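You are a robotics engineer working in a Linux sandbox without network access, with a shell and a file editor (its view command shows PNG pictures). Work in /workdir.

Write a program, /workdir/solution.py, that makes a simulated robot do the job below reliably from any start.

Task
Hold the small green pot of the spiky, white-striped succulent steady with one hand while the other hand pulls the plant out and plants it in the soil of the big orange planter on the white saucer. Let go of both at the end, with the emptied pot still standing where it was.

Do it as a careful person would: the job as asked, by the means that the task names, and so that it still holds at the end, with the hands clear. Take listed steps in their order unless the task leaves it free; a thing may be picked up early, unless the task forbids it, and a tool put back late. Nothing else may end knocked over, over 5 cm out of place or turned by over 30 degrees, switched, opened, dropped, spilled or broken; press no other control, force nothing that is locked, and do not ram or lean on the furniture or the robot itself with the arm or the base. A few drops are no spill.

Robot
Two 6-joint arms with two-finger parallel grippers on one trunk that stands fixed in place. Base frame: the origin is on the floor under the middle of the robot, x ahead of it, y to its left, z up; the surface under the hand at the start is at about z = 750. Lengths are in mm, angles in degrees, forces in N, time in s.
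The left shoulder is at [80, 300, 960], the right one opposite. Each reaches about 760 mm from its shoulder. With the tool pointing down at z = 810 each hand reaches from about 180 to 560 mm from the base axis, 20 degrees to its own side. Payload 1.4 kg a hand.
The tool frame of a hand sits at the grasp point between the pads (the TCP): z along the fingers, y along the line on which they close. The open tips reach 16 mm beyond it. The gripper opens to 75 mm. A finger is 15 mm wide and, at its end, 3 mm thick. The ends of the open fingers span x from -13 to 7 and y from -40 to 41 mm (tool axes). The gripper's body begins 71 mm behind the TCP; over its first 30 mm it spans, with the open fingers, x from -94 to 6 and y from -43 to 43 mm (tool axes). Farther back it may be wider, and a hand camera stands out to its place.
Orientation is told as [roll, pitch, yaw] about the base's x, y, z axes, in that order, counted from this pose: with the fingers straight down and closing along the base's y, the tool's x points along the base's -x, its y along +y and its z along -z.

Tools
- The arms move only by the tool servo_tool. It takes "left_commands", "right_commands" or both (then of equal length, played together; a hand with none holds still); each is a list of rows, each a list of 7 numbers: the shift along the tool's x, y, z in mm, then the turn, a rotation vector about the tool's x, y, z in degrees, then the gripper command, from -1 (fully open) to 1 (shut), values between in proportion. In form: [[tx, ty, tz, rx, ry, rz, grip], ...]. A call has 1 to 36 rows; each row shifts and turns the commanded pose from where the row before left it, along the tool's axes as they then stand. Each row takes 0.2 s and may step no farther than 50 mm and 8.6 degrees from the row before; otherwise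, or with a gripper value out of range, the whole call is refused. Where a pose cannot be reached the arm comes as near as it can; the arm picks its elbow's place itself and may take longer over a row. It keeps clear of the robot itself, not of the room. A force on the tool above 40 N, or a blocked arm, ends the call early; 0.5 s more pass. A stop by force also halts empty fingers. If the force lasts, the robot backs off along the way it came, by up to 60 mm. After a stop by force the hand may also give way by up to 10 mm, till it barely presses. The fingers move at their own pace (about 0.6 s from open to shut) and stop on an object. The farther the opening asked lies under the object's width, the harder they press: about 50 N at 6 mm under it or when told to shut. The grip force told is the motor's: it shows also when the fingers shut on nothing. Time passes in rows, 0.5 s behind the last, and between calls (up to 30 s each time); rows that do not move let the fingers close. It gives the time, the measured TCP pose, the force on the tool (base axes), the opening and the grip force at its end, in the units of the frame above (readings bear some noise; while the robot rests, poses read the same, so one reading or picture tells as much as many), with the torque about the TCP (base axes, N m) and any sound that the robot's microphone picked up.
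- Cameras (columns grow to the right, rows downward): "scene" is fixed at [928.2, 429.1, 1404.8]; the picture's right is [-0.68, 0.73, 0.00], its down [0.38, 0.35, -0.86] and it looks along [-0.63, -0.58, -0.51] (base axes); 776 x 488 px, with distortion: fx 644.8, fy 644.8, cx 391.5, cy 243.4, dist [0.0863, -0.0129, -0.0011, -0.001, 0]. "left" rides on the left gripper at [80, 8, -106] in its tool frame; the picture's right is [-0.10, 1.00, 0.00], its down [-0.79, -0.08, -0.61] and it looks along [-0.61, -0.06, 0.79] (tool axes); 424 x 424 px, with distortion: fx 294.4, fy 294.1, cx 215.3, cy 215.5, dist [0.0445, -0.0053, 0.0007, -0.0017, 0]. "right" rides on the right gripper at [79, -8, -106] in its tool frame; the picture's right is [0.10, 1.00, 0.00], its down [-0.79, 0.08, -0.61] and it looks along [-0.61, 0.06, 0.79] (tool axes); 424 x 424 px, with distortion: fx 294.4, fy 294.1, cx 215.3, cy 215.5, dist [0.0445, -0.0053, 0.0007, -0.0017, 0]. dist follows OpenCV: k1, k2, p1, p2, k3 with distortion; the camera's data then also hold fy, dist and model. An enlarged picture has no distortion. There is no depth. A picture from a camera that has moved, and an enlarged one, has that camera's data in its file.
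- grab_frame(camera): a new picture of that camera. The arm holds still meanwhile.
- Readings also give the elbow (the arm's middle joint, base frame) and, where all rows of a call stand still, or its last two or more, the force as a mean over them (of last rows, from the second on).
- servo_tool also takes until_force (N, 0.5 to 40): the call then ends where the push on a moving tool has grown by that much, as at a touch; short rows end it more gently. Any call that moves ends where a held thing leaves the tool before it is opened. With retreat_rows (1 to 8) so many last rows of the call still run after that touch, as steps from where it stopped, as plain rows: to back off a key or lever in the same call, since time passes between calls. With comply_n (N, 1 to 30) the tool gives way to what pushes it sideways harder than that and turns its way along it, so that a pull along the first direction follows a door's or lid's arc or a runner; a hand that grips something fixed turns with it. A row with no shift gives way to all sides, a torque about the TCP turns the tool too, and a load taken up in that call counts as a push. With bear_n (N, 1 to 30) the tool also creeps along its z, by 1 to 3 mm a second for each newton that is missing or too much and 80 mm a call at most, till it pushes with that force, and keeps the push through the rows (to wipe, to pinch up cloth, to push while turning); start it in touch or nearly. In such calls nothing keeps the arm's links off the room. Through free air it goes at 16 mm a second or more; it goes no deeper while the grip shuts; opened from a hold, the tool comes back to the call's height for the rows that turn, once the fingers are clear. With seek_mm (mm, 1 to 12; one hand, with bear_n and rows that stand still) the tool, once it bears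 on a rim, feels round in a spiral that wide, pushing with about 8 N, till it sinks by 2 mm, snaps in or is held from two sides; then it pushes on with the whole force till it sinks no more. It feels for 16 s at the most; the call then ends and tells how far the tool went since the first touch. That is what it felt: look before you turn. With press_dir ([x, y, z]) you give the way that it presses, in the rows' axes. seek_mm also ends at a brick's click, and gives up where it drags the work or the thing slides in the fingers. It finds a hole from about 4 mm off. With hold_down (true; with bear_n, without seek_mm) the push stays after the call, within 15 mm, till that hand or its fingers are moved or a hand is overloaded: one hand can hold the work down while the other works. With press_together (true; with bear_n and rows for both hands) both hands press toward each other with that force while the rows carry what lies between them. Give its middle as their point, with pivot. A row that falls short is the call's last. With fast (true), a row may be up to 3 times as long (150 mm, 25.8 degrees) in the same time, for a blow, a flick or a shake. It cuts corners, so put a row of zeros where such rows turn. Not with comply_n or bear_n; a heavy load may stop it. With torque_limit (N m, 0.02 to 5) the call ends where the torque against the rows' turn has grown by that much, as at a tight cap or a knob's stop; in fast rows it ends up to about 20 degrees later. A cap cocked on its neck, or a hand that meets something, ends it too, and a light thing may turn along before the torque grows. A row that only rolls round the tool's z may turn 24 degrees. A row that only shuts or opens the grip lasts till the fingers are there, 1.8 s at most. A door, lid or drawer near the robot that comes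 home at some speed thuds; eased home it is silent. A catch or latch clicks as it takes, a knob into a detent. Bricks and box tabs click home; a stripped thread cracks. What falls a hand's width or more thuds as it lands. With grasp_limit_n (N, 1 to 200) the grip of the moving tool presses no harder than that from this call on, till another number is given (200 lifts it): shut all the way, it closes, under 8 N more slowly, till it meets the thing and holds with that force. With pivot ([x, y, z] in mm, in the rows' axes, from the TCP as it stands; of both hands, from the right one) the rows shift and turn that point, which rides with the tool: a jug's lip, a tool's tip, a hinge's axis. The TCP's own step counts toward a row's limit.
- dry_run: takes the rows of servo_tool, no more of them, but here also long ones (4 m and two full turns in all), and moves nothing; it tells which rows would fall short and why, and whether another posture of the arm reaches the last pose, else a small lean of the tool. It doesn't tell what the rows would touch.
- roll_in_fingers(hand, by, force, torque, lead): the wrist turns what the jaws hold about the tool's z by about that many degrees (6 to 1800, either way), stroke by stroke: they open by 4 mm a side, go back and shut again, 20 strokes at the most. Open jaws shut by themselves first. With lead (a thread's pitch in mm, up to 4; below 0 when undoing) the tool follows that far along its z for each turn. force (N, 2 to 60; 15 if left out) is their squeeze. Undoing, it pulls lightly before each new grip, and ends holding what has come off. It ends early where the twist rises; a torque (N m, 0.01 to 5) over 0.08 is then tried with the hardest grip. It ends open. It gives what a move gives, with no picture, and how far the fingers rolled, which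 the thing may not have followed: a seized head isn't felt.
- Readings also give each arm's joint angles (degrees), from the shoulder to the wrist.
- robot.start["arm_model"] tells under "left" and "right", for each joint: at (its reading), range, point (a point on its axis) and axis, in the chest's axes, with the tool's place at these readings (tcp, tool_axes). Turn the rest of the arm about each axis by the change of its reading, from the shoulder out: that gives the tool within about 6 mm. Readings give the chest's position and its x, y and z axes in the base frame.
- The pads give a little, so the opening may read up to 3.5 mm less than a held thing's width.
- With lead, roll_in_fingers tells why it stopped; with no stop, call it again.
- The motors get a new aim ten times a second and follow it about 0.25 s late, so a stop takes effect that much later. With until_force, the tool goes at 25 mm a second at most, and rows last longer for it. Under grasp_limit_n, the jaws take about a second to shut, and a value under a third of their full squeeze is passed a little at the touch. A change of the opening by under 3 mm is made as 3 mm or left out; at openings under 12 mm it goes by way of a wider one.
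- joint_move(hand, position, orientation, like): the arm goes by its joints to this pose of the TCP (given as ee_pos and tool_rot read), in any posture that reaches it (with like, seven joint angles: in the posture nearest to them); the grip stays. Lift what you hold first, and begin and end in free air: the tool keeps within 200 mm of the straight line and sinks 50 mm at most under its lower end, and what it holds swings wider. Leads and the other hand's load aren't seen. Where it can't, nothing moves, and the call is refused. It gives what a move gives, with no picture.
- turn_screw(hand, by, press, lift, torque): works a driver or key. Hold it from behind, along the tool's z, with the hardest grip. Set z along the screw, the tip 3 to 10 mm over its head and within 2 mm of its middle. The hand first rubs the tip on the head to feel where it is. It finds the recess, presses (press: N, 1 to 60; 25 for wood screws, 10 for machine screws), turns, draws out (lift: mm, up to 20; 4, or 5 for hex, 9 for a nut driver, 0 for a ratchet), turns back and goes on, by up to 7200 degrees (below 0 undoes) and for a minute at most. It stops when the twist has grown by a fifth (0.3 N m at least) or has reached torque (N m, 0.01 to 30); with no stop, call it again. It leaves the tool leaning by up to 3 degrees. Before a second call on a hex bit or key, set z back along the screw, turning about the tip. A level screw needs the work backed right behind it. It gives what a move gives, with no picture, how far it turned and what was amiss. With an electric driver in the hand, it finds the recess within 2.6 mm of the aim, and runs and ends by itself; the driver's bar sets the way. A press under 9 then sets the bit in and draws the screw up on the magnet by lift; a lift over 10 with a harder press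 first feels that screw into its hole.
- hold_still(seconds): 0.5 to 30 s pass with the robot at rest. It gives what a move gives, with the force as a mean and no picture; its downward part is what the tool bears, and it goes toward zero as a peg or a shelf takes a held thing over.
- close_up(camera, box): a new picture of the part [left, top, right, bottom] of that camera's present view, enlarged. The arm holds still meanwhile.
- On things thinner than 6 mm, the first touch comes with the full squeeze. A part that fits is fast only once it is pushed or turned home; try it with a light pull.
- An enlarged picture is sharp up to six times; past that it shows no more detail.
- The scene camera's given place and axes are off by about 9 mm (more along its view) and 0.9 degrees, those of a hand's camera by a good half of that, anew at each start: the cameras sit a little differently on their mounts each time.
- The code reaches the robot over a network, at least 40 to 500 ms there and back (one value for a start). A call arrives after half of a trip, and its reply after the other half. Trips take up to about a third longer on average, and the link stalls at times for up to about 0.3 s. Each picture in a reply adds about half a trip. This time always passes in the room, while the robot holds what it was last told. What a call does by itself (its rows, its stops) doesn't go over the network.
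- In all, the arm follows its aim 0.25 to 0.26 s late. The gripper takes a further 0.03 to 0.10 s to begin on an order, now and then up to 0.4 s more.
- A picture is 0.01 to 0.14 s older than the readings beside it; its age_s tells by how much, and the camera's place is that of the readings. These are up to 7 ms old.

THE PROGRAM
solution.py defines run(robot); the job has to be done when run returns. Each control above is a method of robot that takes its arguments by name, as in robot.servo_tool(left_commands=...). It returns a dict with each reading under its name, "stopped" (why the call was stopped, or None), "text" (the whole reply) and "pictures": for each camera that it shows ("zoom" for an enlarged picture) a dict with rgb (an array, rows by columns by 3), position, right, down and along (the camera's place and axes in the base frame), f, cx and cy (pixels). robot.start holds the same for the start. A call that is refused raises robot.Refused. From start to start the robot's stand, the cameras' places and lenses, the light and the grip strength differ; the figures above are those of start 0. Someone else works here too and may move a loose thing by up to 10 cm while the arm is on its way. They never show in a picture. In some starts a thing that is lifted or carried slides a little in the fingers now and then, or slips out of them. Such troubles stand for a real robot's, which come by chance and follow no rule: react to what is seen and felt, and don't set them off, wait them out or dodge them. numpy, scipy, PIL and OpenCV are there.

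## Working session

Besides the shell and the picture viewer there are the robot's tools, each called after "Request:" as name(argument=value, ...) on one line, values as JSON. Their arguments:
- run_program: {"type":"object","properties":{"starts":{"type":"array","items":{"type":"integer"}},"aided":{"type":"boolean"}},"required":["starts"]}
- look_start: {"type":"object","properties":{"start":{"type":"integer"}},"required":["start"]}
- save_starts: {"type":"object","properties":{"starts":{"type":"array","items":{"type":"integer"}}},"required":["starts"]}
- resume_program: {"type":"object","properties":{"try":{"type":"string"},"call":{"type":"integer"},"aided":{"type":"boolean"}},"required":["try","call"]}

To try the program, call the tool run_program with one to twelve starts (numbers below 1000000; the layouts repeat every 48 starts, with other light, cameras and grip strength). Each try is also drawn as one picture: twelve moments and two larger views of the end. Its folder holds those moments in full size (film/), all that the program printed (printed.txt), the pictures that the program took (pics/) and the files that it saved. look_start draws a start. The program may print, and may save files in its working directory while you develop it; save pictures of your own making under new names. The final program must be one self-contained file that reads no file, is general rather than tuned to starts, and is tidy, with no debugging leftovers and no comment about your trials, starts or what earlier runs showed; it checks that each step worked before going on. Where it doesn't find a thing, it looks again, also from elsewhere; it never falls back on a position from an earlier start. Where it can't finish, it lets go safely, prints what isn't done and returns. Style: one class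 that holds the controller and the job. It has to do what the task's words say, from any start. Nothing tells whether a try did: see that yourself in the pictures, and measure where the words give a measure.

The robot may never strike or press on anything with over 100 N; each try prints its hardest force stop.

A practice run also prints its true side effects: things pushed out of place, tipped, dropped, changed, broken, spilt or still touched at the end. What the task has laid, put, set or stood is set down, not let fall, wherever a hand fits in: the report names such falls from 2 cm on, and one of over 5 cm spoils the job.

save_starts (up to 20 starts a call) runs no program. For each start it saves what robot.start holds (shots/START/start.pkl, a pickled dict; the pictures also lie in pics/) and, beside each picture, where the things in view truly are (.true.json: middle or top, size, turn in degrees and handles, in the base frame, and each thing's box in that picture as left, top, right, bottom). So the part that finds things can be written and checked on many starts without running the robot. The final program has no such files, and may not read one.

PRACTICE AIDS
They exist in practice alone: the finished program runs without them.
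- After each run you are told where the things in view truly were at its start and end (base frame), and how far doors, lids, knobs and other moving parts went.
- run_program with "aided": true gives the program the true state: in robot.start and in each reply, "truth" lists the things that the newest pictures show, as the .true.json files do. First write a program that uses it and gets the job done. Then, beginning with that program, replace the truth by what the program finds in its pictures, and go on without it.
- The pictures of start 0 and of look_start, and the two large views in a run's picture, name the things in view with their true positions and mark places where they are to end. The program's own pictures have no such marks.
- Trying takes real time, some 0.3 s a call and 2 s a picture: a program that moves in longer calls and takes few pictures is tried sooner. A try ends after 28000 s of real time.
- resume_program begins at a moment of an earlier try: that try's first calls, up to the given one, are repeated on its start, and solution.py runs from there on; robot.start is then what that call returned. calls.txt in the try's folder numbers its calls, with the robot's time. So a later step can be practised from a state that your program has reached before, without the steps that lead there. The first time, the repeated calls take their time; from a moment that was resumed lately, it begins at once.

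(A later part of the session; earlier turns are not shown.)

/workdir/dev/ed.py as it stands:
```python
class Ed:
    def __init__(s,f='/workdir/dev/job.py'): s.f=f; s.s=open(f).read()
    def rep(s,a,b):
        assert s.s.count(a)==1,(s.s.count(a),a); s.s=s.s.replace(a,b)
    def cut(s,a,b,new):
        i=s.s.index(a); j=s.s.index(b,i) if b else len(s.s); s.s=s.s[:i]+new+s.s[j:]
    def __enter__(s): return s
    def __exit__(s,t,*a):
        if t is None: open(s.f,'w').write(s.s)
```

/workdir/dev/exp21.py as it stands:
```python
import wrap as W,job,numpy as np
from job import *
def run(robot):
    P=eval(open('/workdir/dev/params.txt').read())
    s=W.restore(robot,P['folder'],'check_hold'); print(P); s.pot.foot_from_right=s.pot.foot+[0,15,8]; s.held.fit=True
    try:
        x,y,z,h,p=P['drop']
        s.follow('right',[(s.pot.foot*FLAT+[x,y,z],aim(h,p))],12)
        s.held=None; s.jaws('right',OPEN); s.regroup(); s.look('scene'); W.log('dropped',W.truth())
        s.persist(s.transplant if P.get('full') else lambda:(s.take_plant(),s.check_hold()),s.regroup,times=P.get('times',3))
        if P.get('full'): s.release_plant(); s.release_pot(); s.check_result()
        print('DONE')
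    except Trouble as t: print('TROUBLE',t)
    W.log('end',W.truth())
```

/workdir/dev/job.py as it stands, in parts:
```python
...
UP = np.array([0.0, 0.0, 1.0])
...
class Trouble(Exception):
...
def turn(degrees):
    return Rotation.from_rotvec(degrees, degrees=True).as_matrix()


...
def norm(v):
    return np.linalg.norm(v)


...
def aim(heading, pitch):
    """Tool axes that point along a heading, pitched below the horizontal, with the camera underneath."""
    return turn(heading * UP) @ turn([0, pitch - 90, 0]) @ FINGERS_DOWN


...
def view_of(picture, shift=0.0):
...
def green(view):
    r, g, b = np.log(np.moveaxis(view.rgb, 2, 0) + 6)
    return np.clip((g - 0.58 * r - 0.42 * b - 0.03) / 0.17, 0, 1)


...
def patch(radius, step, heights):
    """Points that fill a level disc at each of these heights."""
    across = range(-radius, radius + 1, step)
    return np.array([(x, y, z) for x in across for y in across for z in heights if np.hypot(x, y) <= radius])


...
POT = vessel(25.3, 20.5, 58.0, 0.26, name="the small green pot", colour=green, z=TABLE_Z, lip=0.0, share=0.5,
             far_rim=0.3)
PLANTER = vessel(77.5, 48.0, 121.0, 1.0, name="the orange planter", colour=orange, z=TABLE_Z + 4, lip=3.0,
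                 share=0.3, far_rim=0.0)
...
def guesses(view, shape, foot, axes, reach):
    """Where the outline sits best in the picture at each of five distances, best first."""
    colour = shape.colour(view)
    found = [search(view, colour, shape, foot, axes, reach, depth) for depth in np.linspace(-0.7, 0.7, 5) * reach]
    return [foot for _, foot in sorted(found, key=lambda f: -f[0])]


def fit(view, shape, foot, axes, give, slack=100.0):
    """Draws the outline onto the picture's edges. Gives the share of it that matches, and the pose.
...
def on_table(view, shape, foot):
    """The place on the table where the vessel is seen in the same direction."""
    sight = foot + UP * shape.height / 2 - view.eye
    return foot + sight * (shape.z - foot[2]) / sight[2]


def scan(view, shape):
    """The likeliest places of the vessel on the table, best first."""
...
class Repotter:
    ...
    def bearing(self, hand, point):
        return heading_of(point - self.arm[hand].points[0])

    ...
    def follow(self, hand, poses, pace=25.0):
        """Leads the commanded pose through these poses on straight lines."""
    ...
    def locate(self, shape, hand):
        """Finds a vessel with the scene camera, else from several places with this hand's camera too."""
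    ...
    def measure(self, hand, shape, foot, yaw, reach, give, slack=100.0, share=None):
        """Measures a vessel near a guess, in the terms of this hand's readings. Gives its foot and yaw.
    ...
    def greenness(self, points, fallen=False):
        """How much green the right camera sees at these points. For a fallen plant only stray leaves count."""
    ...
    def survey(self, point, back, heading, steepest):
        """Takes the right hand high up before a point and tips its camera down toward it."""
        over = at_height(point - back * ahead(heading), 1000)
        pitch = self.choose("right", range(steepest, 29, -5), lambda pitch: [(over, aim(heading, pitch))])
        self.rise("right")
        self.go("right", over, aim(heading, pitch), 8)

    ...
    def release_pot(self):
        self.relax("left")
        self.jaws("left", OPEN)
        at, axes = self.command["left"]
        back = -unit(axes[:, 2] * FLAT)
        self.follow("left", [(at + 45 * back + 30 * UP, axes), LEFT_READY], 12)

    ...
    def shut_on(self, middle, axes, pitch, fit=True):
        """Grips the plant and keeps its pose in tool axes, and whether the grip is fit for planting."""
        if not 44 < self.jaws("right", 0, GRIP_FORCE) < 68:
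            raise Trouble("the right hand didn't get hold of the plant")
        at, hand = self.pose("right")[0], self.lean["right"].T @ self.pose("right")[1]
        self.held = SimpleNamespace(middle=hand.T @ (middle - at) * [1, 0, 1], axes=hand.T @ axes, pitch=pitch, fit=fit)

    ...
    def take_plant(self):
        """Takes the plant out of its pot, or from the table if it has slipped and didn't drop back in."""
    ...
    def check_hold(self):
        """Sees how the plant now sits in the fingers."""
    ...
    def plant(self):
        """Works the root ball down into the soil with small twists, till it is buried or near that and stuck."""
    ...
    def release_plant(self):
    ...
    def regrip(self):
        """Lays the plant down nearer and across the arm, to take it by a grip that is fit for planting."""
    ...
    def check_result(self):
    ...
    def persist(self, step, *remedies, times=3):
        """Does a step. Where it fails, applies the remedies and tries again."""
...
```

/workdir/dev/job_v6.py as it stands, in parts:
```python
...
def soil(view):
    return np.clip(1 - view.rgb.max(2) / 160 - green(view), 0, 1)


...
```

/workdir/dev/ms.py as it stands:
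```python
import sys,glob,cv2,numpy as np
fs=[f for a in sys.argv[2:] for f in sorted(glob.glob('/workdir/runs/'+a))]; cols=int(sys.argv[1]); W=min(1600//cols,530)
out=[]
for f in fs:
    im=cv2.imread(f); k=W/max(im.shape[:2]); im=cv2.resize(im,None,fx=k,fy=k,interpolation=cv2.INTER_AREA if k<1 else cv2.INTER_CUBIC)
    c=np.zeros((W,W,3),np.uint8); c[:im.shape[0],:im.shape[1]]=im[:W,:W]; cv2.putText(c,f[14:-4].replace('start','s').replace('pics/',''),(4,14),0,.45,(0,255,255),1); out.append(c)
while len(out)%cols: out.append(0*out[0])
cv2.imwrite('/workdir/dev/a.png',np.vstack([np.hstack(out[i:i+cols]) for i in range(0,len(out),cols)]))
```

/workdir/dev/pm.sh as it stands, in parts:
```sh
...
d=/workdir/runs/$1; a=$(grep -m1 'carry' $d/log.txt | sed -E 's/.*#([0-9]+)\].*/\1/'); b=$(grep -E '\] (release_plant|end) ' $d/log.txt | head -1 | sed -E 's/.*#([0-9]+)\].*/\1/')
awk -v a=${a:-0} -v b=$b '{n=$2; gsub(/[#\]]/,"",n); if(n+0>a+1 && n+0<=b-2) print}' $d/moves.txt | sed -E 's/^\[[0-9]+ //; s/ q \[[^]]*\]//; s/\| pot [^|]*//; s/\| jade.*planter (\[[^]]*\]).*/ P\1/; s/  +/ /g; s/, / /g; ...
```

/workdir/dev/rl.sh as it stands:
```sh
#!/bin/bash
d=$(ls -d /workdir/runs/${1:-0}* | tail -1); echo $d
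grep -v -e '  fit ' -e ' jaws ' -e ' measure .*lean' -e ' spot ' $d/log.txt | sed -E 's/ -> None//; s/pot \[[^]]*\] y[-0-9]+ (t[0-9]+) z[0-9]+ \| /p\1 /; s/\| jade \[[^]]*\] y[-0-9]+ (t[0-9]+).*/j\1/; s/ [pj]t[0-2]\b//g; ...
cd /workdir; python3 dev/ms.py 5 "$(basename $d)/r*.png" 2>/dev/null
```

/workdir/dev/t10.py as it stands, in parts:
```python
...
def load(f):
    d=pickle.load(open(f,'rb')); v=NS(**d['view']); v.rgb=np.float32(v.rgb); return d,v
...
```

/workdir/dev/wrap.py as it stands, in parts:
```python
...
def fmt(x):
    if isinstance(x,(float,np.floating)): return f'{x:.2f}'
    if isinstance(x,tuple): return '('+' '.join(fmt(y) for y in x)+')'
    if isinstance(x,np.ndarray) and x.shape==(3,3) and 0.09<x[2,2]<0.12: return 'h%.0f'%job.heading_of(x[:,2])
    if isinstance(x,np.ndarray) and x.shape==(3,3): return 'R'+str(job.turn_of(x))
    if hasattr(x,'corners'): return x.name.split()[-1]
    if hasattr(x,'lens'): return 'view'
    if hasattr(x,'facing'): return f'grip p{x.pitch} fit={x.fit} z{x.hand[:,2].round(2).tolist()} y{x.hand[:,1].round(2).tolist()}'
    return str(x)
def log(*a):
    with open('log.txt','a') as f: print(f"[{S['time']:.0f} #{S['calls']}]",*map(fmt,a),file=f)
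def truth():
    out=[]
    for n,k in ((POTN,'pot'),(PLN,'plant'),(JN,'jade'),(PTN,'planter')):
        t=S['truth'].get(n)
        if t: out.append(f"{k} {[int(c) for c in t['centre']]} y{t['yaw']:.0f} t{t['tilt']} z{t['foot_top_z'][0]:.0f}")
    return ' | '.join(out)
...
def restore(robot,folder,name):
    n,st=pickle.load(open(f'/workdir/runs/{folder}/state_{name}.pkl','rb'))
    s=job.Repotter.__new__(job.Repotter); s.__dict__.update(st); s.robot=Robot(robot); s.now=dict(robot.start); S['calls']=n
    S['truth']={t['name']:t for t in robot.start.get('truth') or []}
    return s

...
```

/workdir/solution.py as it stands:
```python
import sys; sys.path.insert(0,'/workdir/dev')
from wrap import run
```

```bash
cd /workdir; grep -E 'spot|check_result|release' runs/086_start3005/log.txt | cut -c1-150; grep -A12 release_pot runs/086_start3005/log.txt | cut -c1-150 | head -16; echo; tail -22 runs/086_start3008/moves.txt | cut -c1-200
```

```text
[6 #10] spot scene pot -> ([559.5 119.  750. ] 0.42) 
[6 #12] spot scene planter -> ([ 566.9 -133.2  754. ] 3.93) 
[28 #23] spot scene planter -> ([ 565.3 -132.   754. ] 4.41) 
[105 #68] spot scene planter -> ([ 565.  -131.7  754. ] 4.05) 
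[211 #94] release_plant -> None 75.00 pot [564, 96, 779] y-91 t0 z750 | plant [580, -164, 849] y-72 t4 z794 | jade [522, -101, 841] y-92 t0 z758 | pla
[219 #97] release_pot -> None 75.00 pot [564, 96, 779] y-91 t0 z750 | plant [579, -164, 850] y-72 t5 z794 | jade [522, -100, 841] y-92 t0 z758 | plant
[223 #106] spot scene pot -> None 
[236 #113] spot scene pot -> None 
[236 #115] spot left pot -> ([582.7  70.1 750. ] -0.73) 
[236 #115] check_result RAISED Trouble("the pot isn't seen where it stood") pot [564, 96, 779] y-91 t0 z750 | plant [579, -164, 850] y-72 t5 z794 | ja
[243 #124] spot scene pot -> None 
[251 #131] spot scene pot -> None 
[251 #133] spot left pot -> ([582.8  70.3 750. ] -0.53) 
[251 #133] check_result RAISED Trouble("the pot isn't seen where it stood") pot [564, 96, 779] y-91 t0 z750 | plant [579, -164, 850] y-72 t5 z794 | ja
[219 #97] release_pot -> None 75.00 pot [564, 96, 779] y-91 t0 z750 | plant [579, -164, 850] y-72 t5 z794 | jade [522, -100, 841] y-92 t0 z758 | plant
[223 #100]     fit 41 planter 0.71 [ 561.1 -144.3  748.4] R[0.6 1.3 2.2]
[223 #100]     fit 42 planter 0.72 [ 561.1 -144.4  748.5] R[0.5 1.3 2. ]
[223 #100]     fit 43 planter 0.71 [ 561.2 -144.4  748.4] R[0.5 1.2 0.6]
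[223 #100]     fit 44 planter 0.71 [ 561.1 -144.3  748.4] R[0.5 1.3 1.5]
[223 #100] measure right planter -> ([ 566.9 -146.6  748.7] 2.03) lean R[0.5 1.3 0. ] 
[223 #103]     fit 45 pot 0.18 [780.8 117.  789.4] R[ 0.5 -1.3 -2.2]
[223 #104]     fit 46 pot 0.33 [774.8  42.9 802.7] R[-1.9 -5.1 21.8]
[223 #105]     fit 47 pot 0.21 [604.4 -19.8 706.4] R[ 1.5  0.9 43.4]
[223 #106]     fit 48 pot 0.20 [797.  153.6 748.7] R[-0.8 -0.6 42.7]
[223 #106] spot scene pot -> None 
[236 #110]     fit 49 pot 0.22 [784.4 128.4 778.6] R[ 0.7 -1.2 -2.3]
[236 #111]     fit 50 pot 0.20 [830.2 247.  662.7] R[  0.1  -4.7 -36.3]

[144 #81] r 71 p [ 629.6 -142.8  923.6] c-p [-0.4 -1.4 -1.8] rot [ 0.1 -0.1  0.3] F [-11.5   1.1  -0.5] q [  4.9  45.4   0.   72.   15.1  40.4 -41.2] w 56.2 | pot [612, 97, 779] y-88 t0 z750 | plant [
[160 #84] r 71 p [ 631.9 -144.7  914.3] c-p [-1.9 -2.2 -4.5] rot [0.1 0.6 0.2] F [-6.   0.3 -0.7] q [  4.6  46.4   0.   72.7  13.1  39.9 -41.6] w 56.2 | pot [612, 97, 779] y-88 t1 z750 | plant [629, -
[177 #87] r 69 p [ 634.3 -145.2  904.6] c-p [-4.1 -2.7 -6.8] rot [-0.2  0.5  0.1] F [-6.7  0.   0.9] q [  4.4  47.9   0.   72.4  12.1  39.5 -41.1] w 56.2 | pot [612, 97, 779] y-88 t1 z750 | plant [631
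[193 #90] r 67 p [ 634.5 -144.9  894.7] c-p [-5.5 -3.5 -8.9] rot [-0.2  0.9  0.5] F [2.1 1.5 1.1] q [  4.5  48.3   0.   74.    9.5  39.9 -40.8] w 56.2 | pot [612, 96, 779] y-88 t1 z750 | plant [632, -
[208 #92] r 66 p [ 634.3 -144.9  886. ] c-p [ -6.7  -4.2 -12.2] rot [-0.4  1.4  0.3] F [-2.   0.9  1.1] q [  4.5  49.2   0.   74.8   8.   39.5 -41.1] w 56.2 | pot [612, 96, 779] y-88 t1 z750 | plant [
[223 #94] r 65 p [ 635.4 -144.7  877. ] c-p [ -9.   -5.1 -15.2] rot [-0.7  1.9 -0.2] F [1.1 0.2 0.8] q [  4.4  50.4   0.   74.7   7.   39.  -41.5] w 56.2 | pot [612, 96, 779] y-88 t1 z750 | plant [634
[237 #96] r 62 p [ 634.  -145.5  875.2] c-p [ -9.6  -5.1 -16.6] rot [-0.8  2.2 -0.1] F [-7.   0.7  2. ] q [  4.4  50.    0.   75.8   6.2  39.4 -41.1] w 56.2 | pot [612, 96, 779] y-88 t1 z750 | plant [
[239 #97] r 5 p [ 636.6 -143.3  880.7] c-p [-2.6 -2.2 -5.5] rot [-0.4 -0.4  0.1] F [-1.9 -1.1  1.8] q [  4.5  50.3   0.   74.1   7.3  39.3 -40.3] w 56.2 | pot [612, 96, 779] y-88 t1 z750 | plant [635,
[240 #98] r 1 p [ 637.1 -143.   880.9] c-p [-3.1 -2.5 -5.7] rot [-0.2 -0.   0. ] F [-2.8 -0.9  1. ] q [  4.6  50.3   0.   74.1   7.1  39.4 -40.6] w 75.1 | pot [612, 96, 779] y-88 t1 z750 | plant [632,
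[243 #99] r 8 p [ 641.4 -142.5  900. ] c-p [-4.3 -0.5  5.9] rot [-0.  -0.5  0.1] F [-2.4  0.  -1.4] q [  4.6  50.    0.   69.9  12.1  39.4 -40.4] w 75.1 | pot [612, 96, 779] y-88 t1 z750 | plant [632,
[244 #100] r 2 p [ 640.8 -142.6  900.5] c-p [-5.5 -0.4  9.8] rot [ 0.  -1.   0.2] F [ 1.7 -0.5 -1.1] q [  4.6  49.9   0.   69.8  12.4  39.4 -40.4] w 75.1 | pot [612, 96, 779] y-88 t1 z750 | plant [631
[245 #101] r 2 p [ 640.5 -142.3  907.3] c-p [-6.5 -0.6  7.1] rot [-0.1 -0.7  0.3] F [ 6.   0.3 -0.5] q [  4.6  49.    0.   70.3  12.1  39.4 -40.4] w 75.1 | pot [612, 96, 779] y-88 t1 z750 | plant [631
[249 #102] r 15 p [ 606.1 -223.8 1058.9] c-p [-6.  -1.2 -3.9] rot [-0.   0.4  0. ] F [-11.6   4.3  -4.5] q [ -4.7  40.6   0.   48.3  51.5  32.9 -51.9] w 75.1 | pot [612, 96, 779] y-88 t1 z750 | plant 
[251 #103] l 4 p [614.4 112.1 782.3] c-p [-0.7  0.9 -1. ] rot [ 0.1  0.  -0.1] F [ 8.4  0.2 -0.2] q [  3.9  82.2   0.   35.2  53.   43.6 107.2] w 45.9 | pot [613, 96, 779] y-88 t1 z750 | plant [631, -
[252 #104] l 1 p [614.5 112.5 782.1] c-p [-0.8  0.5 -0.8] rot [ 0.1  0.  -0.1] F [ 7.1  0.2 -1.3] q [  3.9  82.2   0.   35.4  52.9  43.6 107.2] w 74.7 | pot [613, 96, 779] y-88 t0 z750 | plant [631, -
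[260 #105] l 30 p [432.8 300.1 928. ] c-p [-2.8 -0.1  2. ] rot [ 0.3 -0.4 -0.1] F [6.  0.2 0.2] q [-10.6  29.    0.   82.3  72.5  80.4  69.3] w 74.7 | pot [613, 96, 779] y-88 t0 z750 | plant [631, -16
[261 #106] r 2 p [ 606.4 -224.3 1059.3] c-p [-6.3 -0.7 -4.3] rot [-0.   0.4  0. ] F [-6.1  2.3 -2.6] q [ -4.8  40.6   0.   48.2  51.5  32.8 -51.9] w 75.1 | pot [613, 96, 779] y-88 t0 z750 | plant [631
[264 #107] r 8 p [ 610.4 -242.5 1020.1] c-p [-38.7  -0.9 -20.1] rot [-1.2  9.   0. ] F [-6.8 -0.7 -4.3] q [  2.8  53.7   0.   20.5  76.2  66.6 -60.4] w 75.1 | pot [613, 96, 779] y-88 t0 z750 | plant [
[265 #108] r 2 p [ 605.1 -242.6 1005.3] c-p [-33.4  -0.8  -5.3] rot [-1.   6.3  0.1] F [-21.6  -0.7 -13.7] q [  2.8  53.5   0.   23.5  76.2  66.6 -60.4] w 75.1 | pot [613, 96, 779] y-88 t0 z750 | plan
[266 #109] r 2 p [ 604.8 -242.5 1004.9] c-p [-33.1  -0.9  -4.9] rot [-1.1  6.2  0. ] F [-24.5   0.5 -14.8] q [  2.8  53.5   0.   23.6  76.2  66.6 -60.4] w 75.1 | pot [613, 96, 779] y-88 t0 z750 | plan
[268 #110] r 4 p [ 559.2 -243.3  987.2] c-p [-10.8  -0.7   9.1] rot [-0.5 -0.5  0.1] F [ 5.4 -0.3  1.2] q [  3.2  49.2   0.   32.8  81.6  67.2 -60.3] w 75.1 | pot [613, 96, 779] y-88 t0 z750 | plant [
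[269 #111] r 3 p [ 565.4 -243.1 1005.6] c-p [-9.1 -1.2  0.3] rot [-0.7  0.4  0.1] F [-0.8 -0.2 -1.2] q [  3.2  48.2   0.   31.   81.   67.3 -60.3] w 75.1 | pot [613, 96, 779] y-88 t0 z750 | plant [631
```

```bash
cd /workdir; python3 dev/ms.py 3 "086_start3011/r4[0-4].png"; ls runs/086_start3011/pics | grep scene.png | tr '\n' ' '
```

```text
000_scene.png 010_scene.png 012_scene.png 027_scene.png 
```

View /workdir/dev/a.png

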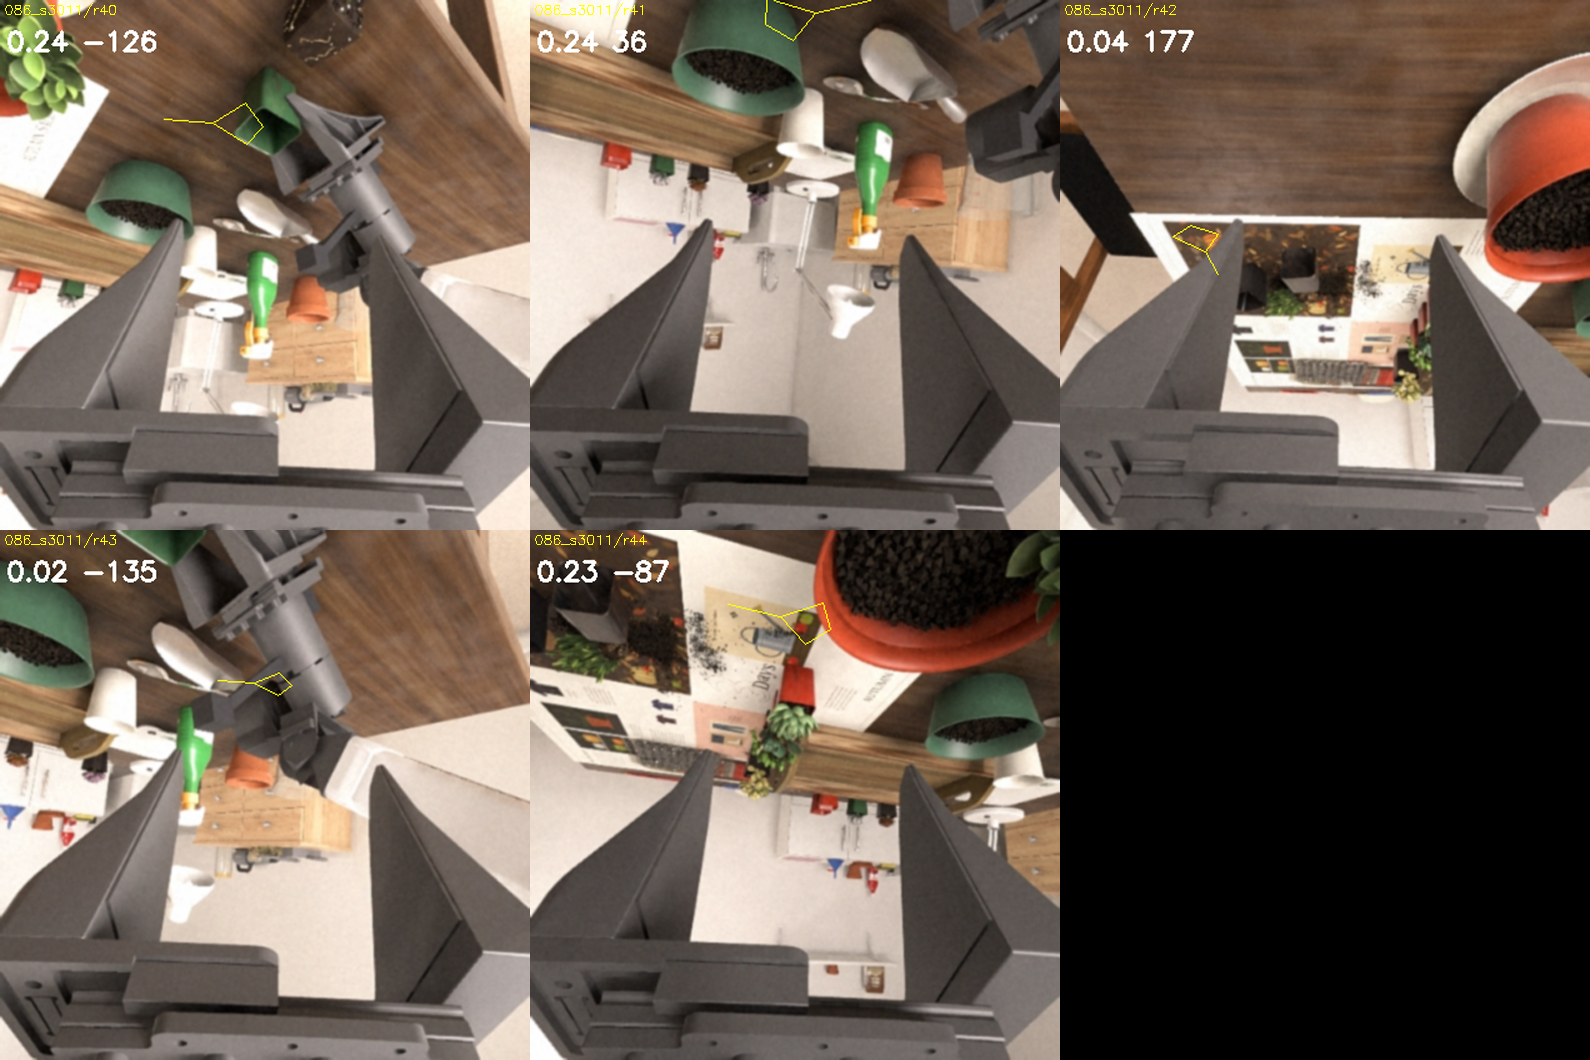

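```bash
cd /workdir; cat > /tmp/e.py <<'E'
import sys,re; sys.path.insert(0,'/workdir/dev')
from ed import Ed
with Ed() as e:
    e.rep('''    """The traits: a name, a colour, the z of the foot, the width of the lip, the share of the outline that must
    match, and the sine of the lowest angle from which the far rim shows behind what grows inside."""''',
'''    """The traits: a name, a colour, the z of the foot, the width of the lip, the share of the outline that must
    match, whether soil fills it, and the sine of the lowest angle from which the far rim shows behind its plant."""''')
    e.rep('''             far_rim=0.3)
''','''             filled=True, far_rim=0.3)
EMPTY_POT = SimpleNamespace(**{**vars(POT), "filled": False, "far_rim": 0.0})
''')
    e.rep("                 share=0.3, far_rim=0.0)","                 share=0.3, filled=True, far_rim=0.0)")
    e.rep("        if facing > 0.2:\n","        if shape.filled and facing > 0.2:\n")
    e.rep("        if shape is POT:\n","        if shape is not PLANTER:\n")
    e.rep('''            self.pot.foot_from_right, _ = self.measure("right", POT, self.pot.foot_from_right, self.pot.yaw, 20, 3)
        return self.greenness(self.pot.foot_from_right - 10 * forward + patch(12, 2, [POT.height])).mean() > 0.65''',
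'''            pot.foot_from_right, _ = self.measure("right", EMPTY_POT, pot.foot_from_right, pot.yaw, 20, 3)
        return self.greenness(pot.foot_from_right - 10 * forward + patch(12, 2, [POT.height])).mean() > 0.65''')
    e.rep('''in its mouth, rather than soil."""
''','''in its mouth, rather than soil."""
        pot = self.pot
''')
    e.rep('self.locate(POT, "left")[0] - self.pot.sighted','self.locate(EMPTY_POT, "left")[0] - self.pot.sighted')
    e.rep('self.survey(place, 70, self.bearing("right", place), 85)','self.survey(place, 140, self.bearing("right", place), 85)')
    e.rep("def shut_on(self, middle, axes, pitch, fit=True):","def shut_on(self, middle, axes, pitch, apt=True):")
    e.rep("pitch=pitch, fit=fit)","pitch=pitch, apt=apt)")
    e.rep("hand, fit = facing","hand, apt = facing"); e.rep("hand=hand, fit=fit,","hand=hand, apt=apt,"); e.rep("- 30 * fit -","- 30 * apt -")
    e.s=e.s.replace("grip.fit","grip.apt").replace("held.fit","held.apt").replace("fit for planting","apt for planting")
E
python3 /tmp/e.py; sed -i 's/fit={x.fit}/apt={x.apt}/' dev/wrap.py; sed -i 's/s.held.fit/s.held.apt/' dev/exp21.py
cat > dev/t_empty.py <<'E'
import sys,json,pickle,glob,numpy as np,cv2,re
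sys.path.insert(0,'/workdir/dev')
from job import *
from PIL import Image
def pic(p):
    d=json.load(open(p[:-4]+'.json')); d['rgb']=np.array(Image.open(p).convert('RGB')); return d
for run in sorted(glob.glob('/workdir/runs/086*')+glob.glob('/workdir/runs/069*')):
    ps=sorted(glob.glob(run+'/pics/*scene.png'))
    if len(ps)<7: continue
    v0=view_of(pic(ps[0])); p0=scan(v0,POT)[0][0]
    v=view_of(pic(ps[-2] if '3005' not in run else ps[5])); out=[]
    for sh in (POT,EMPTY_POT):
        pl=scan(v,sh); r=[]
        for foot,yaw in pl:
            f=guesses(v,sh,foot,turn(yaw*UP),40)[0]
            s,f,a=fit(v,sh,f,turn(yaw*UP),np.array([1,1,15]))
            r.append(f"{s:.2f}{'*' if norm(on_table(v,sh,f)-p0)<30 else ''}")
        out.append(' '.join(r))
    print(run[-13:],' | '.join(out))
E
python3 dev/t_empty.py
```

```text
069_start2001 0.76* 0.34 0.40 0.20 | 1.00* 0.47 0.37 0.37
069_start2002 0.76* 0.36 0.32 0.25 | 1.00* 0.41 0.36 0.37
069_start2003 0.76* 0.42 0.36 0.43 | 1.00* 0.49 0.41 0.42
069_start2005 0.91* 0.26 0.35 0.91* | 0.94* 0.35 0.25 0.94*
069_start2007 0.76* 0.40 0.28 0.41 | 1.00* 0.43 0.34 0.43
069_start2008 0.84* 0.84* 0.38 0.31 | 1.00* 0.40 0.35 0.28
069_start2009 0.76* 0.58 0.36 0.47 | 1.00* 0.59 0.41 0.54
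069_start2010 0.76* 0.46 0.47 0.32 | 1.00* 0.49 0.38 0.54
069_start2011 0.90* 0.34 0.30 0.29 | 0.98* 0.39 0.40 0.33
069_start2012 0.89* 0.89* 0.43 0.32 | 0.98* 0.36 0.47 0.98*
086_start3001 0.76* 0.37 0.40 0.27 | 1.00* 0.42 0.51 0.53
086_start3002 0.76* 0.33 0.35 0.48 | 1.00* 0.39 0.35 0.38
086_start3003 0.76* 0.30 0.35 0.34 | 1.00* 0.37 0.41 0.23
086_start3004 0.85* 0.39 0.37 0.31 | 1.00* 0.40 0.38 0.38
086_start3005 0.38 0.35 0.28 0.23 | 0.48 0.36 0.25 0.31
086_start3006 0.76* 0.32 0.33 0.33 | 1.00* 0.39 0.38 0.43
086_start3007 0.75* 0.40 0.33 0.42 | 0.98* 0.50 0.36 0.33
086_start3008 0.81* 0.33 0.27 0.36 | 1.00* 0.44 0.34 0.37
086_start3009 0.90* 0.38 0.40 0.39 | 1.00* 0.44 0.41 0.39
086_start3010 0.76* 0.42 0.34 0.44 | 1.00* 0.55 0.45 0.39
086_start3012 0.76* 0.58 0.54 0.34 | 1.00* 0.68 0.52 0.56
```

```bash
cd /workdir; ls runs/086_start3005/pics | grep scene.png | tr '\n' ' '; python3 - <<'E'
import glob,cv2,numpy as np
ps=sorted(glob.glob('/workdir/runs/086_start3005/pics/*scene.png'))
a=cv2.imread(ps[0]); b=cv2.imread(ps[5])
import sys; sys.path.insert(0,'/workdir/dev')
from job import *
g=lambda im:cv2.cvtColor(np.uint8(255*green(SimpleNamespace(rgb=cv2.GaussianBlur(im[:,:,::-1].astype(np.float32),(0,0),.8)))),cv2.COLOR_GRAY2BGR)
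c=lambda im:cv2.resize(im[200:460,380:740],None,fx=1.6,fy=1.6)
cv2.imwrite('/workdir/dev/a.png',np.vstack([np.hstack([c(a),c(b)]),np.hstack([c(g(a)),c(g(b))])]))
E
```

```text
000_scene.png 010_scene.png 012_scene.png 026_scene.png 084_scene.png 129_scene.png 136_scene.png 147_scene.png 154_scene.png 
```

View /workdir/dev/a.png

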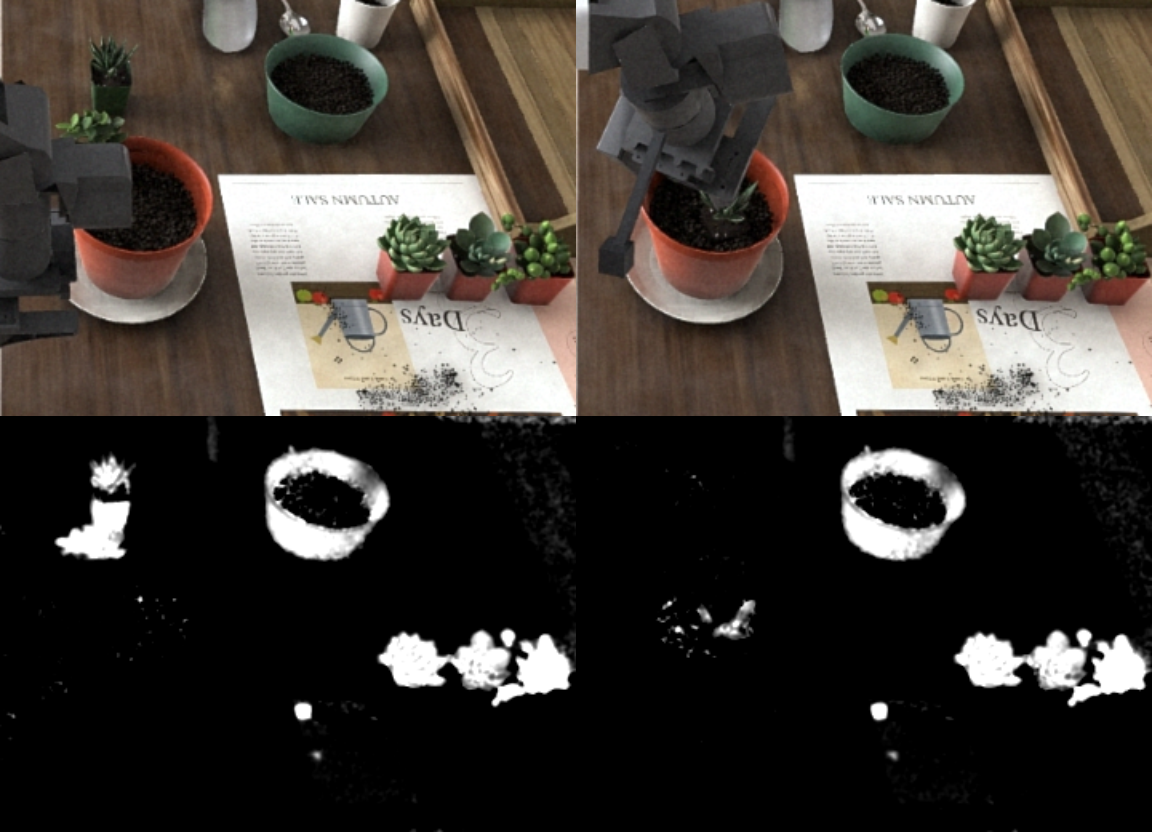

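```bash
cd /workdir; cat > /tmp/e.py <<'E'
import sys,re; sys.path.insert(0,'/workdir/dev')
from ed import Ed
with Ed() as e:
    e.rep('''    match, whether soil fills it, and the sine of the lowest angle from which the far rim shows behind its plant."""''',
'''    match, and the sine of the lowest angle from which the far rim shows behind what grows inside."""''')
    e.rep('''             filled=True, far_rim=0.3)
EMPTY_POT = SimpleNamespace(**{**vars(POT), "filled": False, "far_rim": 0.0})
''','''             far_rim=0.3)
''')
    e.rep("share=0.3, filled=True, far_rim=0.0)","share=0.3, far_rim=0.0)")
    e.rep("        if shape.filled and facing > 0.2:\n","        if facing > 0.2:\n")
    e.rep("        if shape is not PLANTER:\n","        if shape is POT:\n")
    e.s=e.s.replace("EMPTY_POT","POT")
    e.rep("LEFT_READY = np.array([430.0, 300.0, 930.0]), aim(80, 100)\n","LEFT_READY = np.array([430.0, 300.0, 930.0]), aim(80, 100)\nRIGHT_ASIDE = np.array([380.0, -320.0, 1030.0]), aim(0, 65)\n")
    e.rep('''            raise Trouble("the plant isn't seen standing in the planter")
''','''            raise Trouble("the plant isn't seen standing in the planter")
        self.follow("right", [RIGHT_ASIDE])
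''')
E
python3 /tmp/e.py; cat > dev/exp22.py <<'E'
import wrap as W,job,numpy as np
from job import *
def run(robot):
    P=eval(open('/workdir/dev/params.txt').read())
    s=W.restore(robot,P['folder'],P['state']); print(P)
    def upto():
        if not s.held: s.take_plant()
        if not s.held.apt: s.regrip()
        s.check_hold()
    try:
        s.persist(s.transplant if P.get('full') else upto,s.regroup,times=P.get('times',3))
        if P.get('full'): s.release_plant(); s.release_pot(); s.check_result()
        print('DONE')
    except Trouble as t: print('TROUBLE',t)
    W.log('end',W.truth())
E
echo "dict(folder='086_start3011',state=77,times=2)" > dev/params.txt; printf "import sys; sys.path.insert(0,'/workdir/dev')\nfrom exp22 import run\n" > solution.py; sed -n 74,80p runs/086_start3011/calls.txt | cut -c1-150
```

```text
74 115.1 s servo_tool
75 116.0 s servo_tool
76 117.2 s servo_tool
77 119.2 s servo_tool
78 121.0 s servo_tool
79 124.2 s servo_tool
80 127.2 s servo_tool
```

Request:
resume_program(try="086_start3011", call=77, aided=true)

```text
start 3011: the program ran to its end; ended at 243 s after 54 calls; force stops 0; side effects: pot spare is still touched; haworthia is still touched; picture: runs/087_start3011/film.png
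truly, at the start (base frame, mm): zebra haworthia nursery pot middle [610.0, 100.0, 779.0], turned -90.0 degrees; zebra haworthia middle [610.0, 98.0, 806.0], turned -90.0 degrees; jade crassula middle [572.0, -101.0, 841.0], turned -90.0 degrees; terracotta-coloured planter middle [615.0, -149.0, 815.0], turned -90.0 degrees; white saucer middle [610.0, -150.0, 761.0], turned -90.0 degrees; metal scoop middle [795.0, 300.0, 771.0], turned 82.0 degrees
truly, at the end (base frame, mm): zebra haworthia nursery pot middle [615.0, 97.0, 779.0], turned -87.0 degrees; zebra haworthia middle [540.0, 11.0, 1032.0], turned 146.0 degrees; jade crassula middle [572.0, -100.0, 841.0], turned -92.0 degrees; metal scoop middle [795.0, 300.0, 771.0], turned 82.0 degrees; potting mix tub middle [875.0, 85.0, 785.0], turned -90.0 degrees; terracotta-coloured planter middle [615.0, -149.0, 815.0], turned -90.0 degrees; white saucer middle [610.0, -150.0, 761.0], turned -90.0 degrees; spoon middle [872.0, 300.0, 759.0], turned -84.0 degrees; gravel cup middle [965.0, 230.0, 793.0], turned -90.0 degrees; green echeveria nursery pot middle [909.0, -179.0, 779.0], turned -89.0 degrees
{'folder': '086_start3011', 'state': 77, 'times': 2}
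DONE
```

```bash
cd /workdir; dev/rl.sh 087
```

```text
/workdir/runs/087_start3011
[135 #86] rosette 5 0.87 [-0. 28. -70.] -180
[135 #87] find_fallen -> ([470.7 48.9 758.9] 84.00) plant [494 71 771] y-89 t86 z737
[145 #91] size_up -> ([478.2 65.1 758.9] h172) plant [494 71 771] y-89 t86 z737
[145 #91] plan_grip -> grip p35 apt=False z[0.48 -0.07 -0.87] y[0.15 0.99 -0.0] 
[160 #99] shut_on 57.40 35 [-4.5 -0. 4.2] R[-147.3 0.5 102.4] plant [498 81 772] y-90 t87 z737
[170 #101] pick_up 57.00 35 [-4.5 -0. 4.2] R[-147.3 0.5 102.4] plant [548 51 1083] y-51 t111 z1031
[200 #110] put_down 74.50 plant [559 -392 774] y-163 t82 z737
[207 #114] size_up -> ([566.7 -361.8 758.9] h80) plant [559 -392 774] y-163 t82 z737
[207 #114] plan_grip -> grip p25 apt=True z[0.18 -0.36 -0.91] y[-0.95 0.19 -0.26] 
[227 #126] shut_on 50.00 25 [-10.1 0. 4.4] R[0.7 -1. 2.7] plant [584 -406 775] y-165 t83 z735
[242 #129] pick_up 48.60 25 [-10.1 0. 4.4] R[0.7 -1. 2.7] plant [540 11 1032] y146 t25 z968
[242 #129] regrip plant [540 11 1032] y146 t25 z968
[243 #131] rosette 10 0.66 [-0. -2. -13.] -30
[243 #131] check_hold 48.60 25 [1.6 -0. 10.2] R[-24.3 -1.6 2.4] plant [540 11 1032] y146 t25 z968
[243 #131] end plant [540 11 1032] y146 t25 z968
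```

View /workdir/dev/a.png

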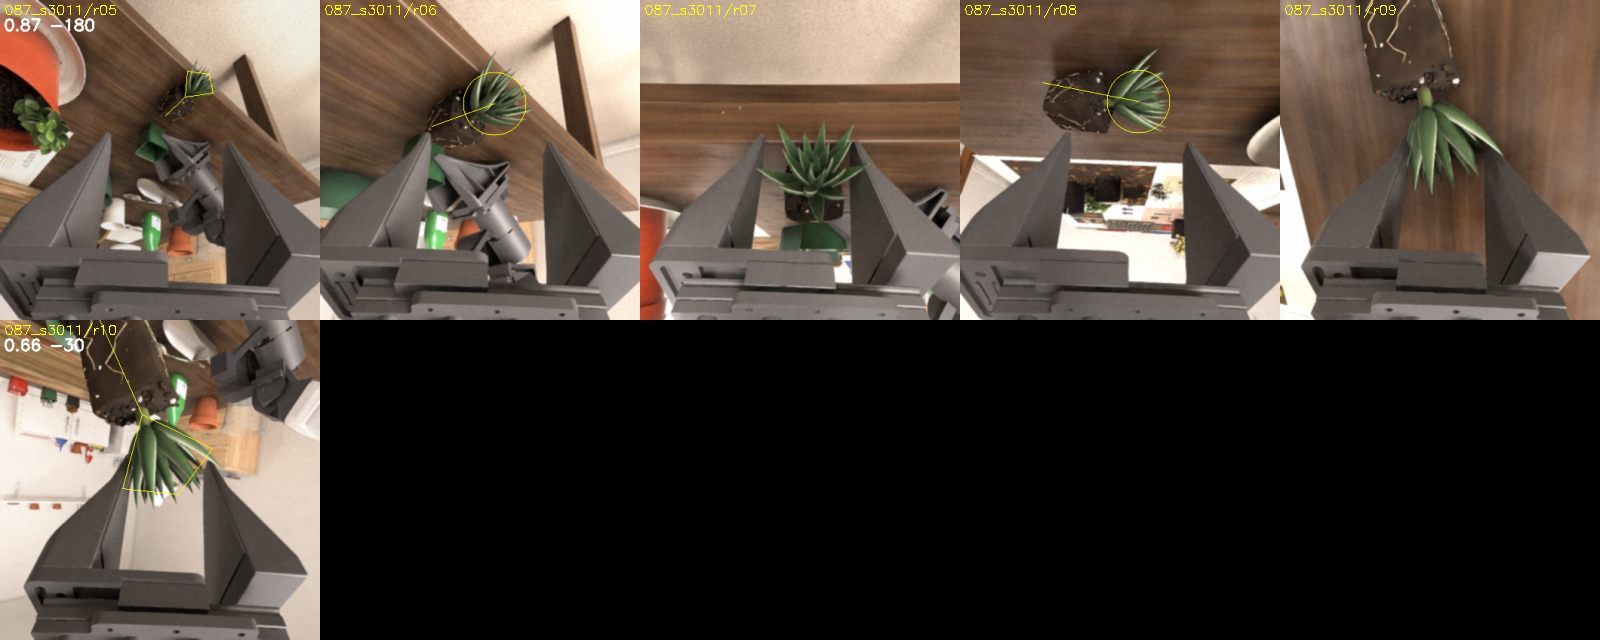

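```bash
cd /workdir; awk '{n=$2; gsub(/[#\]]/,"",n); if(n+0>=104) print}' runs/087_start3011/moves.txt | sed -E 's/^\[[0-9]+ //; s/\| pot [^|]*//; s/\| jade.*//; s/  +/ /g; s/, / /g; s/\[ /[/g; s/ \]/]/g; s/\| plant//'; grep -E "measure|survey_pl" runs/087_start3011/log.txt runs/086_start3011/log.txt | head -12 | cut -c1-170
```

```text
#104] r 7 p [553.2 -363.5 787.5] c-p [-0.7 0.2 -7.] rot [0.2 0.4 -0.2] F [-0.7 -0.4 1.1] q [-2.4 61.5 0. 55.5 62.4 119. 84.] w 53.5  [561 -390 792] y-162 t85 z753 
#105] r 2 p [553. -363.6 779.9] c-p [-0.5 0.4 -4.7] rot [0.3 0.3 -0.3] F [-8.5 -0.1 0.2] q [-2.4 62.5 0. 55.3 61.9 119. 84.] w 53.5  [561 -390 785] y-162 t84 z745 
#106] r 8 p [554.9 -364.2 771.4] c-p [-2.4 1. -28.2] rot [0.5 0.7 -0.3] F [-2.6 0.8 6.9] q [-2.4 63.2 0. 56. 60.1 119.2 83.9] w 53.5  [563 -390 776] y-162 t83 z735 
#107] r 7 p [555.3 -364.5 771.9] c-p [-0.4 0.3 -0.5] rot [0.1 0.4 -0.1] F [6.1 0.6 0.] q [-2.5 62.8 0. 56.6 59.5 119.3 83.8] w 53.5  [563 -391 776] y-162 t83 z735 
#108] r 1 p [554.4 -364.2 770.9] c-p [0.5 0. 0.5] rot [0.1 0.3 0.1] F [4.1 0.2 0.4] q [-2.4 62.8 0. 56.9 59.4 119.3 84.] w 74.5  [559 -392 774] y-163 t82 z737 
#109] r 8 p [548.4 -363.5 817.4] c-p [4.1 0.3 7.8] rot [0.3 -0.8 0.] F [-4. -0.1 -2.1] q [-2.5 60.3 0. 50.9 69.7 119. 84.2] w 74.5  [559 -392 774] y-163 t82 z737 
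#110] r 19 p [551.2 -362. 993.3] c-p [1.3 -1.2 6.7] rot [-0.1 -0.7 0.3] F [-3. 0.3 -3.9] q [-8.4 23.6 0. 78.9 38.5 84.8 -6.2] w 74.5  [559 -392 774] y-163 t82 z737 
#111] r 6 p [526.7 -368. 963.1] c-p [2.1 2.1 -3.1] rot [-0. 0.6 -0.1] F [-6.9 0.8 -2.4] q [-8.1 34. 0. 64.6 58.5 90.4 -0.5] w 74.5  [559 -392 774] y-163 t82 z737 
#112] r 12 p [530.3 -368.1 846.8] c-p [-1.5 2.2 -8.7] rot [0. 0.8 -0.1] F [0.8 0.1 1.5] q [-8. 38.2 0. 84.7 34. 90.5 -0.4] w 74.5  [559 -392 774] y-163 t82 z737 
#113] r 2 p [528.5 -367.1 837.4] c-p [0.6 2.8 -5.8] rot [-0.2 0.7 0.2] F [-4.7 0.3 1.] q [-8. 38.9 0. 85.5 33. 90.5 0.1] w 74.5  [559 -392 774] y-163 t82 z737 
#115] r 17 p [530.9 -349. 847.4] c-p [0.3 2. -0.5] rot [-0.2 0.6 0.7] F [3.4 0.1 0.5] q [6.4 47.8 0. 73.9 52.5 112.3 -70.6] w 74.5  [559 -392 774] y-163 t82 z737 
#116] r 6 p [552.4 -348.7 811.5] c-p [3.6 -1.3 -4.6] rot [-0. 0.1 0.4] F [-9.5 -0.7 0.9] q [6.2 56.2 0. 66.7 51.5 112.4 -71.2] w 74.5  [559 -392 774] y-163 t82 z737 
#117] r 2 p [555.2 -349.4 808.8] c-p [2. -1.5 -5.4] rot [-0.1 0.5 0.5] F [-6.4 -0.2 0.6] q [6.1 56.8 0. 66.3 50.8 112.4 -71.5] w 74.5  [559 -392 774] y-163 t82 z737 
#118] r 8 p [561.5 -364.3 774.6] c-p [1.7 -0.6 -5.3] rot [0.1 0.4 0.2] F [-5.7 0.5 1.5] q [4.4 61.4 0. 65.7 46.3 112.4 -73.4] w 74.5  [561 -394 774] y-163 t82 z737 
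#119] r 2 p [561.9 -364.6 774.6] c-p [1.3 -0.7 -9.2] rot [0.2 0.6 0.3] F [-7.2 -0.2 2.5] q [4.3 61.4 0. 65.6 46.2 112.4 -73.4] w 74.5  [562 -394 774] y-163 t82 z737 
#120] r 2 p [563.5 -364.7 774.5] c-p [-0.4 -0.7 -13.] rot [0.5 0.5 0.4] F [-4.7 0.3 3.5] q [4.3 62.1 0. 64.4 47.1 112.4 -73.5] w 74.5  [562 -394 774] y-164 t82 z737 
#121] r 2 p [563.9 -364.7 774.3] c-p [-0.8 -0.9 -16.7] rot [0.6 0.4 0.] F [-0.2 2.4 4.7] q [4.3 62.1 0. 64.4 47.1 112.4 -74.] w 74.5  [562 -394 774] y-164 t82 z737 
#122] r 2 p [563.9 -364.7 774.2] c-p [-0.8 -1.2 -20.3] rot [0.8 0.4 -0.1] F [-3.6 0.4 6.2] q [4.3 62.1 0. 64.3 47.1 112.4 -73.9] w 74.5  [562 -394 774] y-164 t82 z737 
#123] r 2 p [563.9 -364.6 774.3] c-p [-0.9 -1.5 -24.] rot [1. 0.3 -0.3] F [-3.1 1.7 7.3] q [4.4 62.1 0. 64.4 47.1 112.5 -73.9] w 74.5  [562 -394 774] y-164 t82 z737 
#124] r 2 p [563.8 -364.7 774.2] c-p [-0.8 -1.7 -27.7] rot [1.2 0.2 -0.4] F [-2. 3. 7.6] q [4.4 62.1 0. 64.4 47. 112.5 -73.9] w 74.5  [562 -394 774] y-164 t82 z737 
#125] r 5 p [564.5 -365.1 774.1] c-p [1. -6.4 -40.4] rot [1.4 0.1 -0.4] F [-9.9 3.7 12.9] q [4.3 62.6 0. 63.7 47.6 112.6 -74.] w 74.9  [562 -394 774] y-164 t82 z737 
#126] r 1 p [576.7 -371.9 770.6] c-p [-11.2 0.4 -36.9] rot [2.5 2.8 -0.3] F [-8.8 0.7 9.] q [3.8 63.6 0. 63.1 44.1 113.8 -74.7] w 50.0  [584 -406 775] y-165 t83 z735 
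#129] r 58 p [538. 18. 1052.2] c-p [2.7 2.9 2.8] rot [0.8 -0.5 -0.1] F [-6. -4.2 -2.7] q [33.7 37.3 0. 49.6 44. 90.2 -0.4] w 48.6  [540 11 1032] y146 t25 z968 
runs/087_start3011/log.txt:[127 #82] measure right pot -> ([623.1  92.5 729.9] -0.30) lean R[-0.3  2.8  0. ] 
runs/086_start3011/log.txt:[15 #15] measure right planter -> ([ 618.8 -157.2  744.1] 1.61) lean R[0.  5.2 0. ] 
runs/086_start3011/log.txt:[25 #20] measure right planter -> ([ 623.8 -150.5  736.9] 0.54) lean R[0.9 6.1 0. ] 
runs/086_start3011/log.txt:[30 #24] survey_planter -> None [ 623.8 -150.5  736.9] [10.  -9.8 -0. ] 54.86 pot [610, 100, 779] y-90 t0 z750 | plant [610, 98, 806] y-90 t0 z
runs/086_start3011/log.txt:[41 #28] measure left pot -> ([613.9 101.9 751.3] 0.19) lean R[-2.3  1.5  0. ] 
runs/086_start3011/log.txt:[47 #32] measure left pot -> ([612.3 102.2 752. ] 0.58) lean R[-2.5  1.2  0. ] 
runs/086_start3011/log.txt:[52 #36] measure left pot -> ([611.9 101.5 752.1] 0.39) lean R[-2.6  1.4  0. ] 
runs/086_start3011/log.txt:[78 #52] measure right pot -> ([626.4  93.9 734.3] 0.81) lean R[-1.4  4.8  0. ] 
runs/086_start3011/log.txt:[83 #56] measure right pot -> ([628.   97.8 733.3] 1.28) lean R[-1.2  5.1  0. ] 
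runs/086_start3011/log.txt:[88 #60] measure right pot -> ([624.7 102.3 734.1] -1.66) lean R[-1.1  4.9  0. ] 
runs/086_start3011/log.txt:[115 #74] STOPPED stopped in row 11 (right hand): the held thing left the tool; the commanded pose is now the measured one
runs/086_start3011/log.txt:[127 #82] measure right pot -> ([623.   91.6 729.8] -0.38) lean R[-0.2  2.9  0. ] 
```

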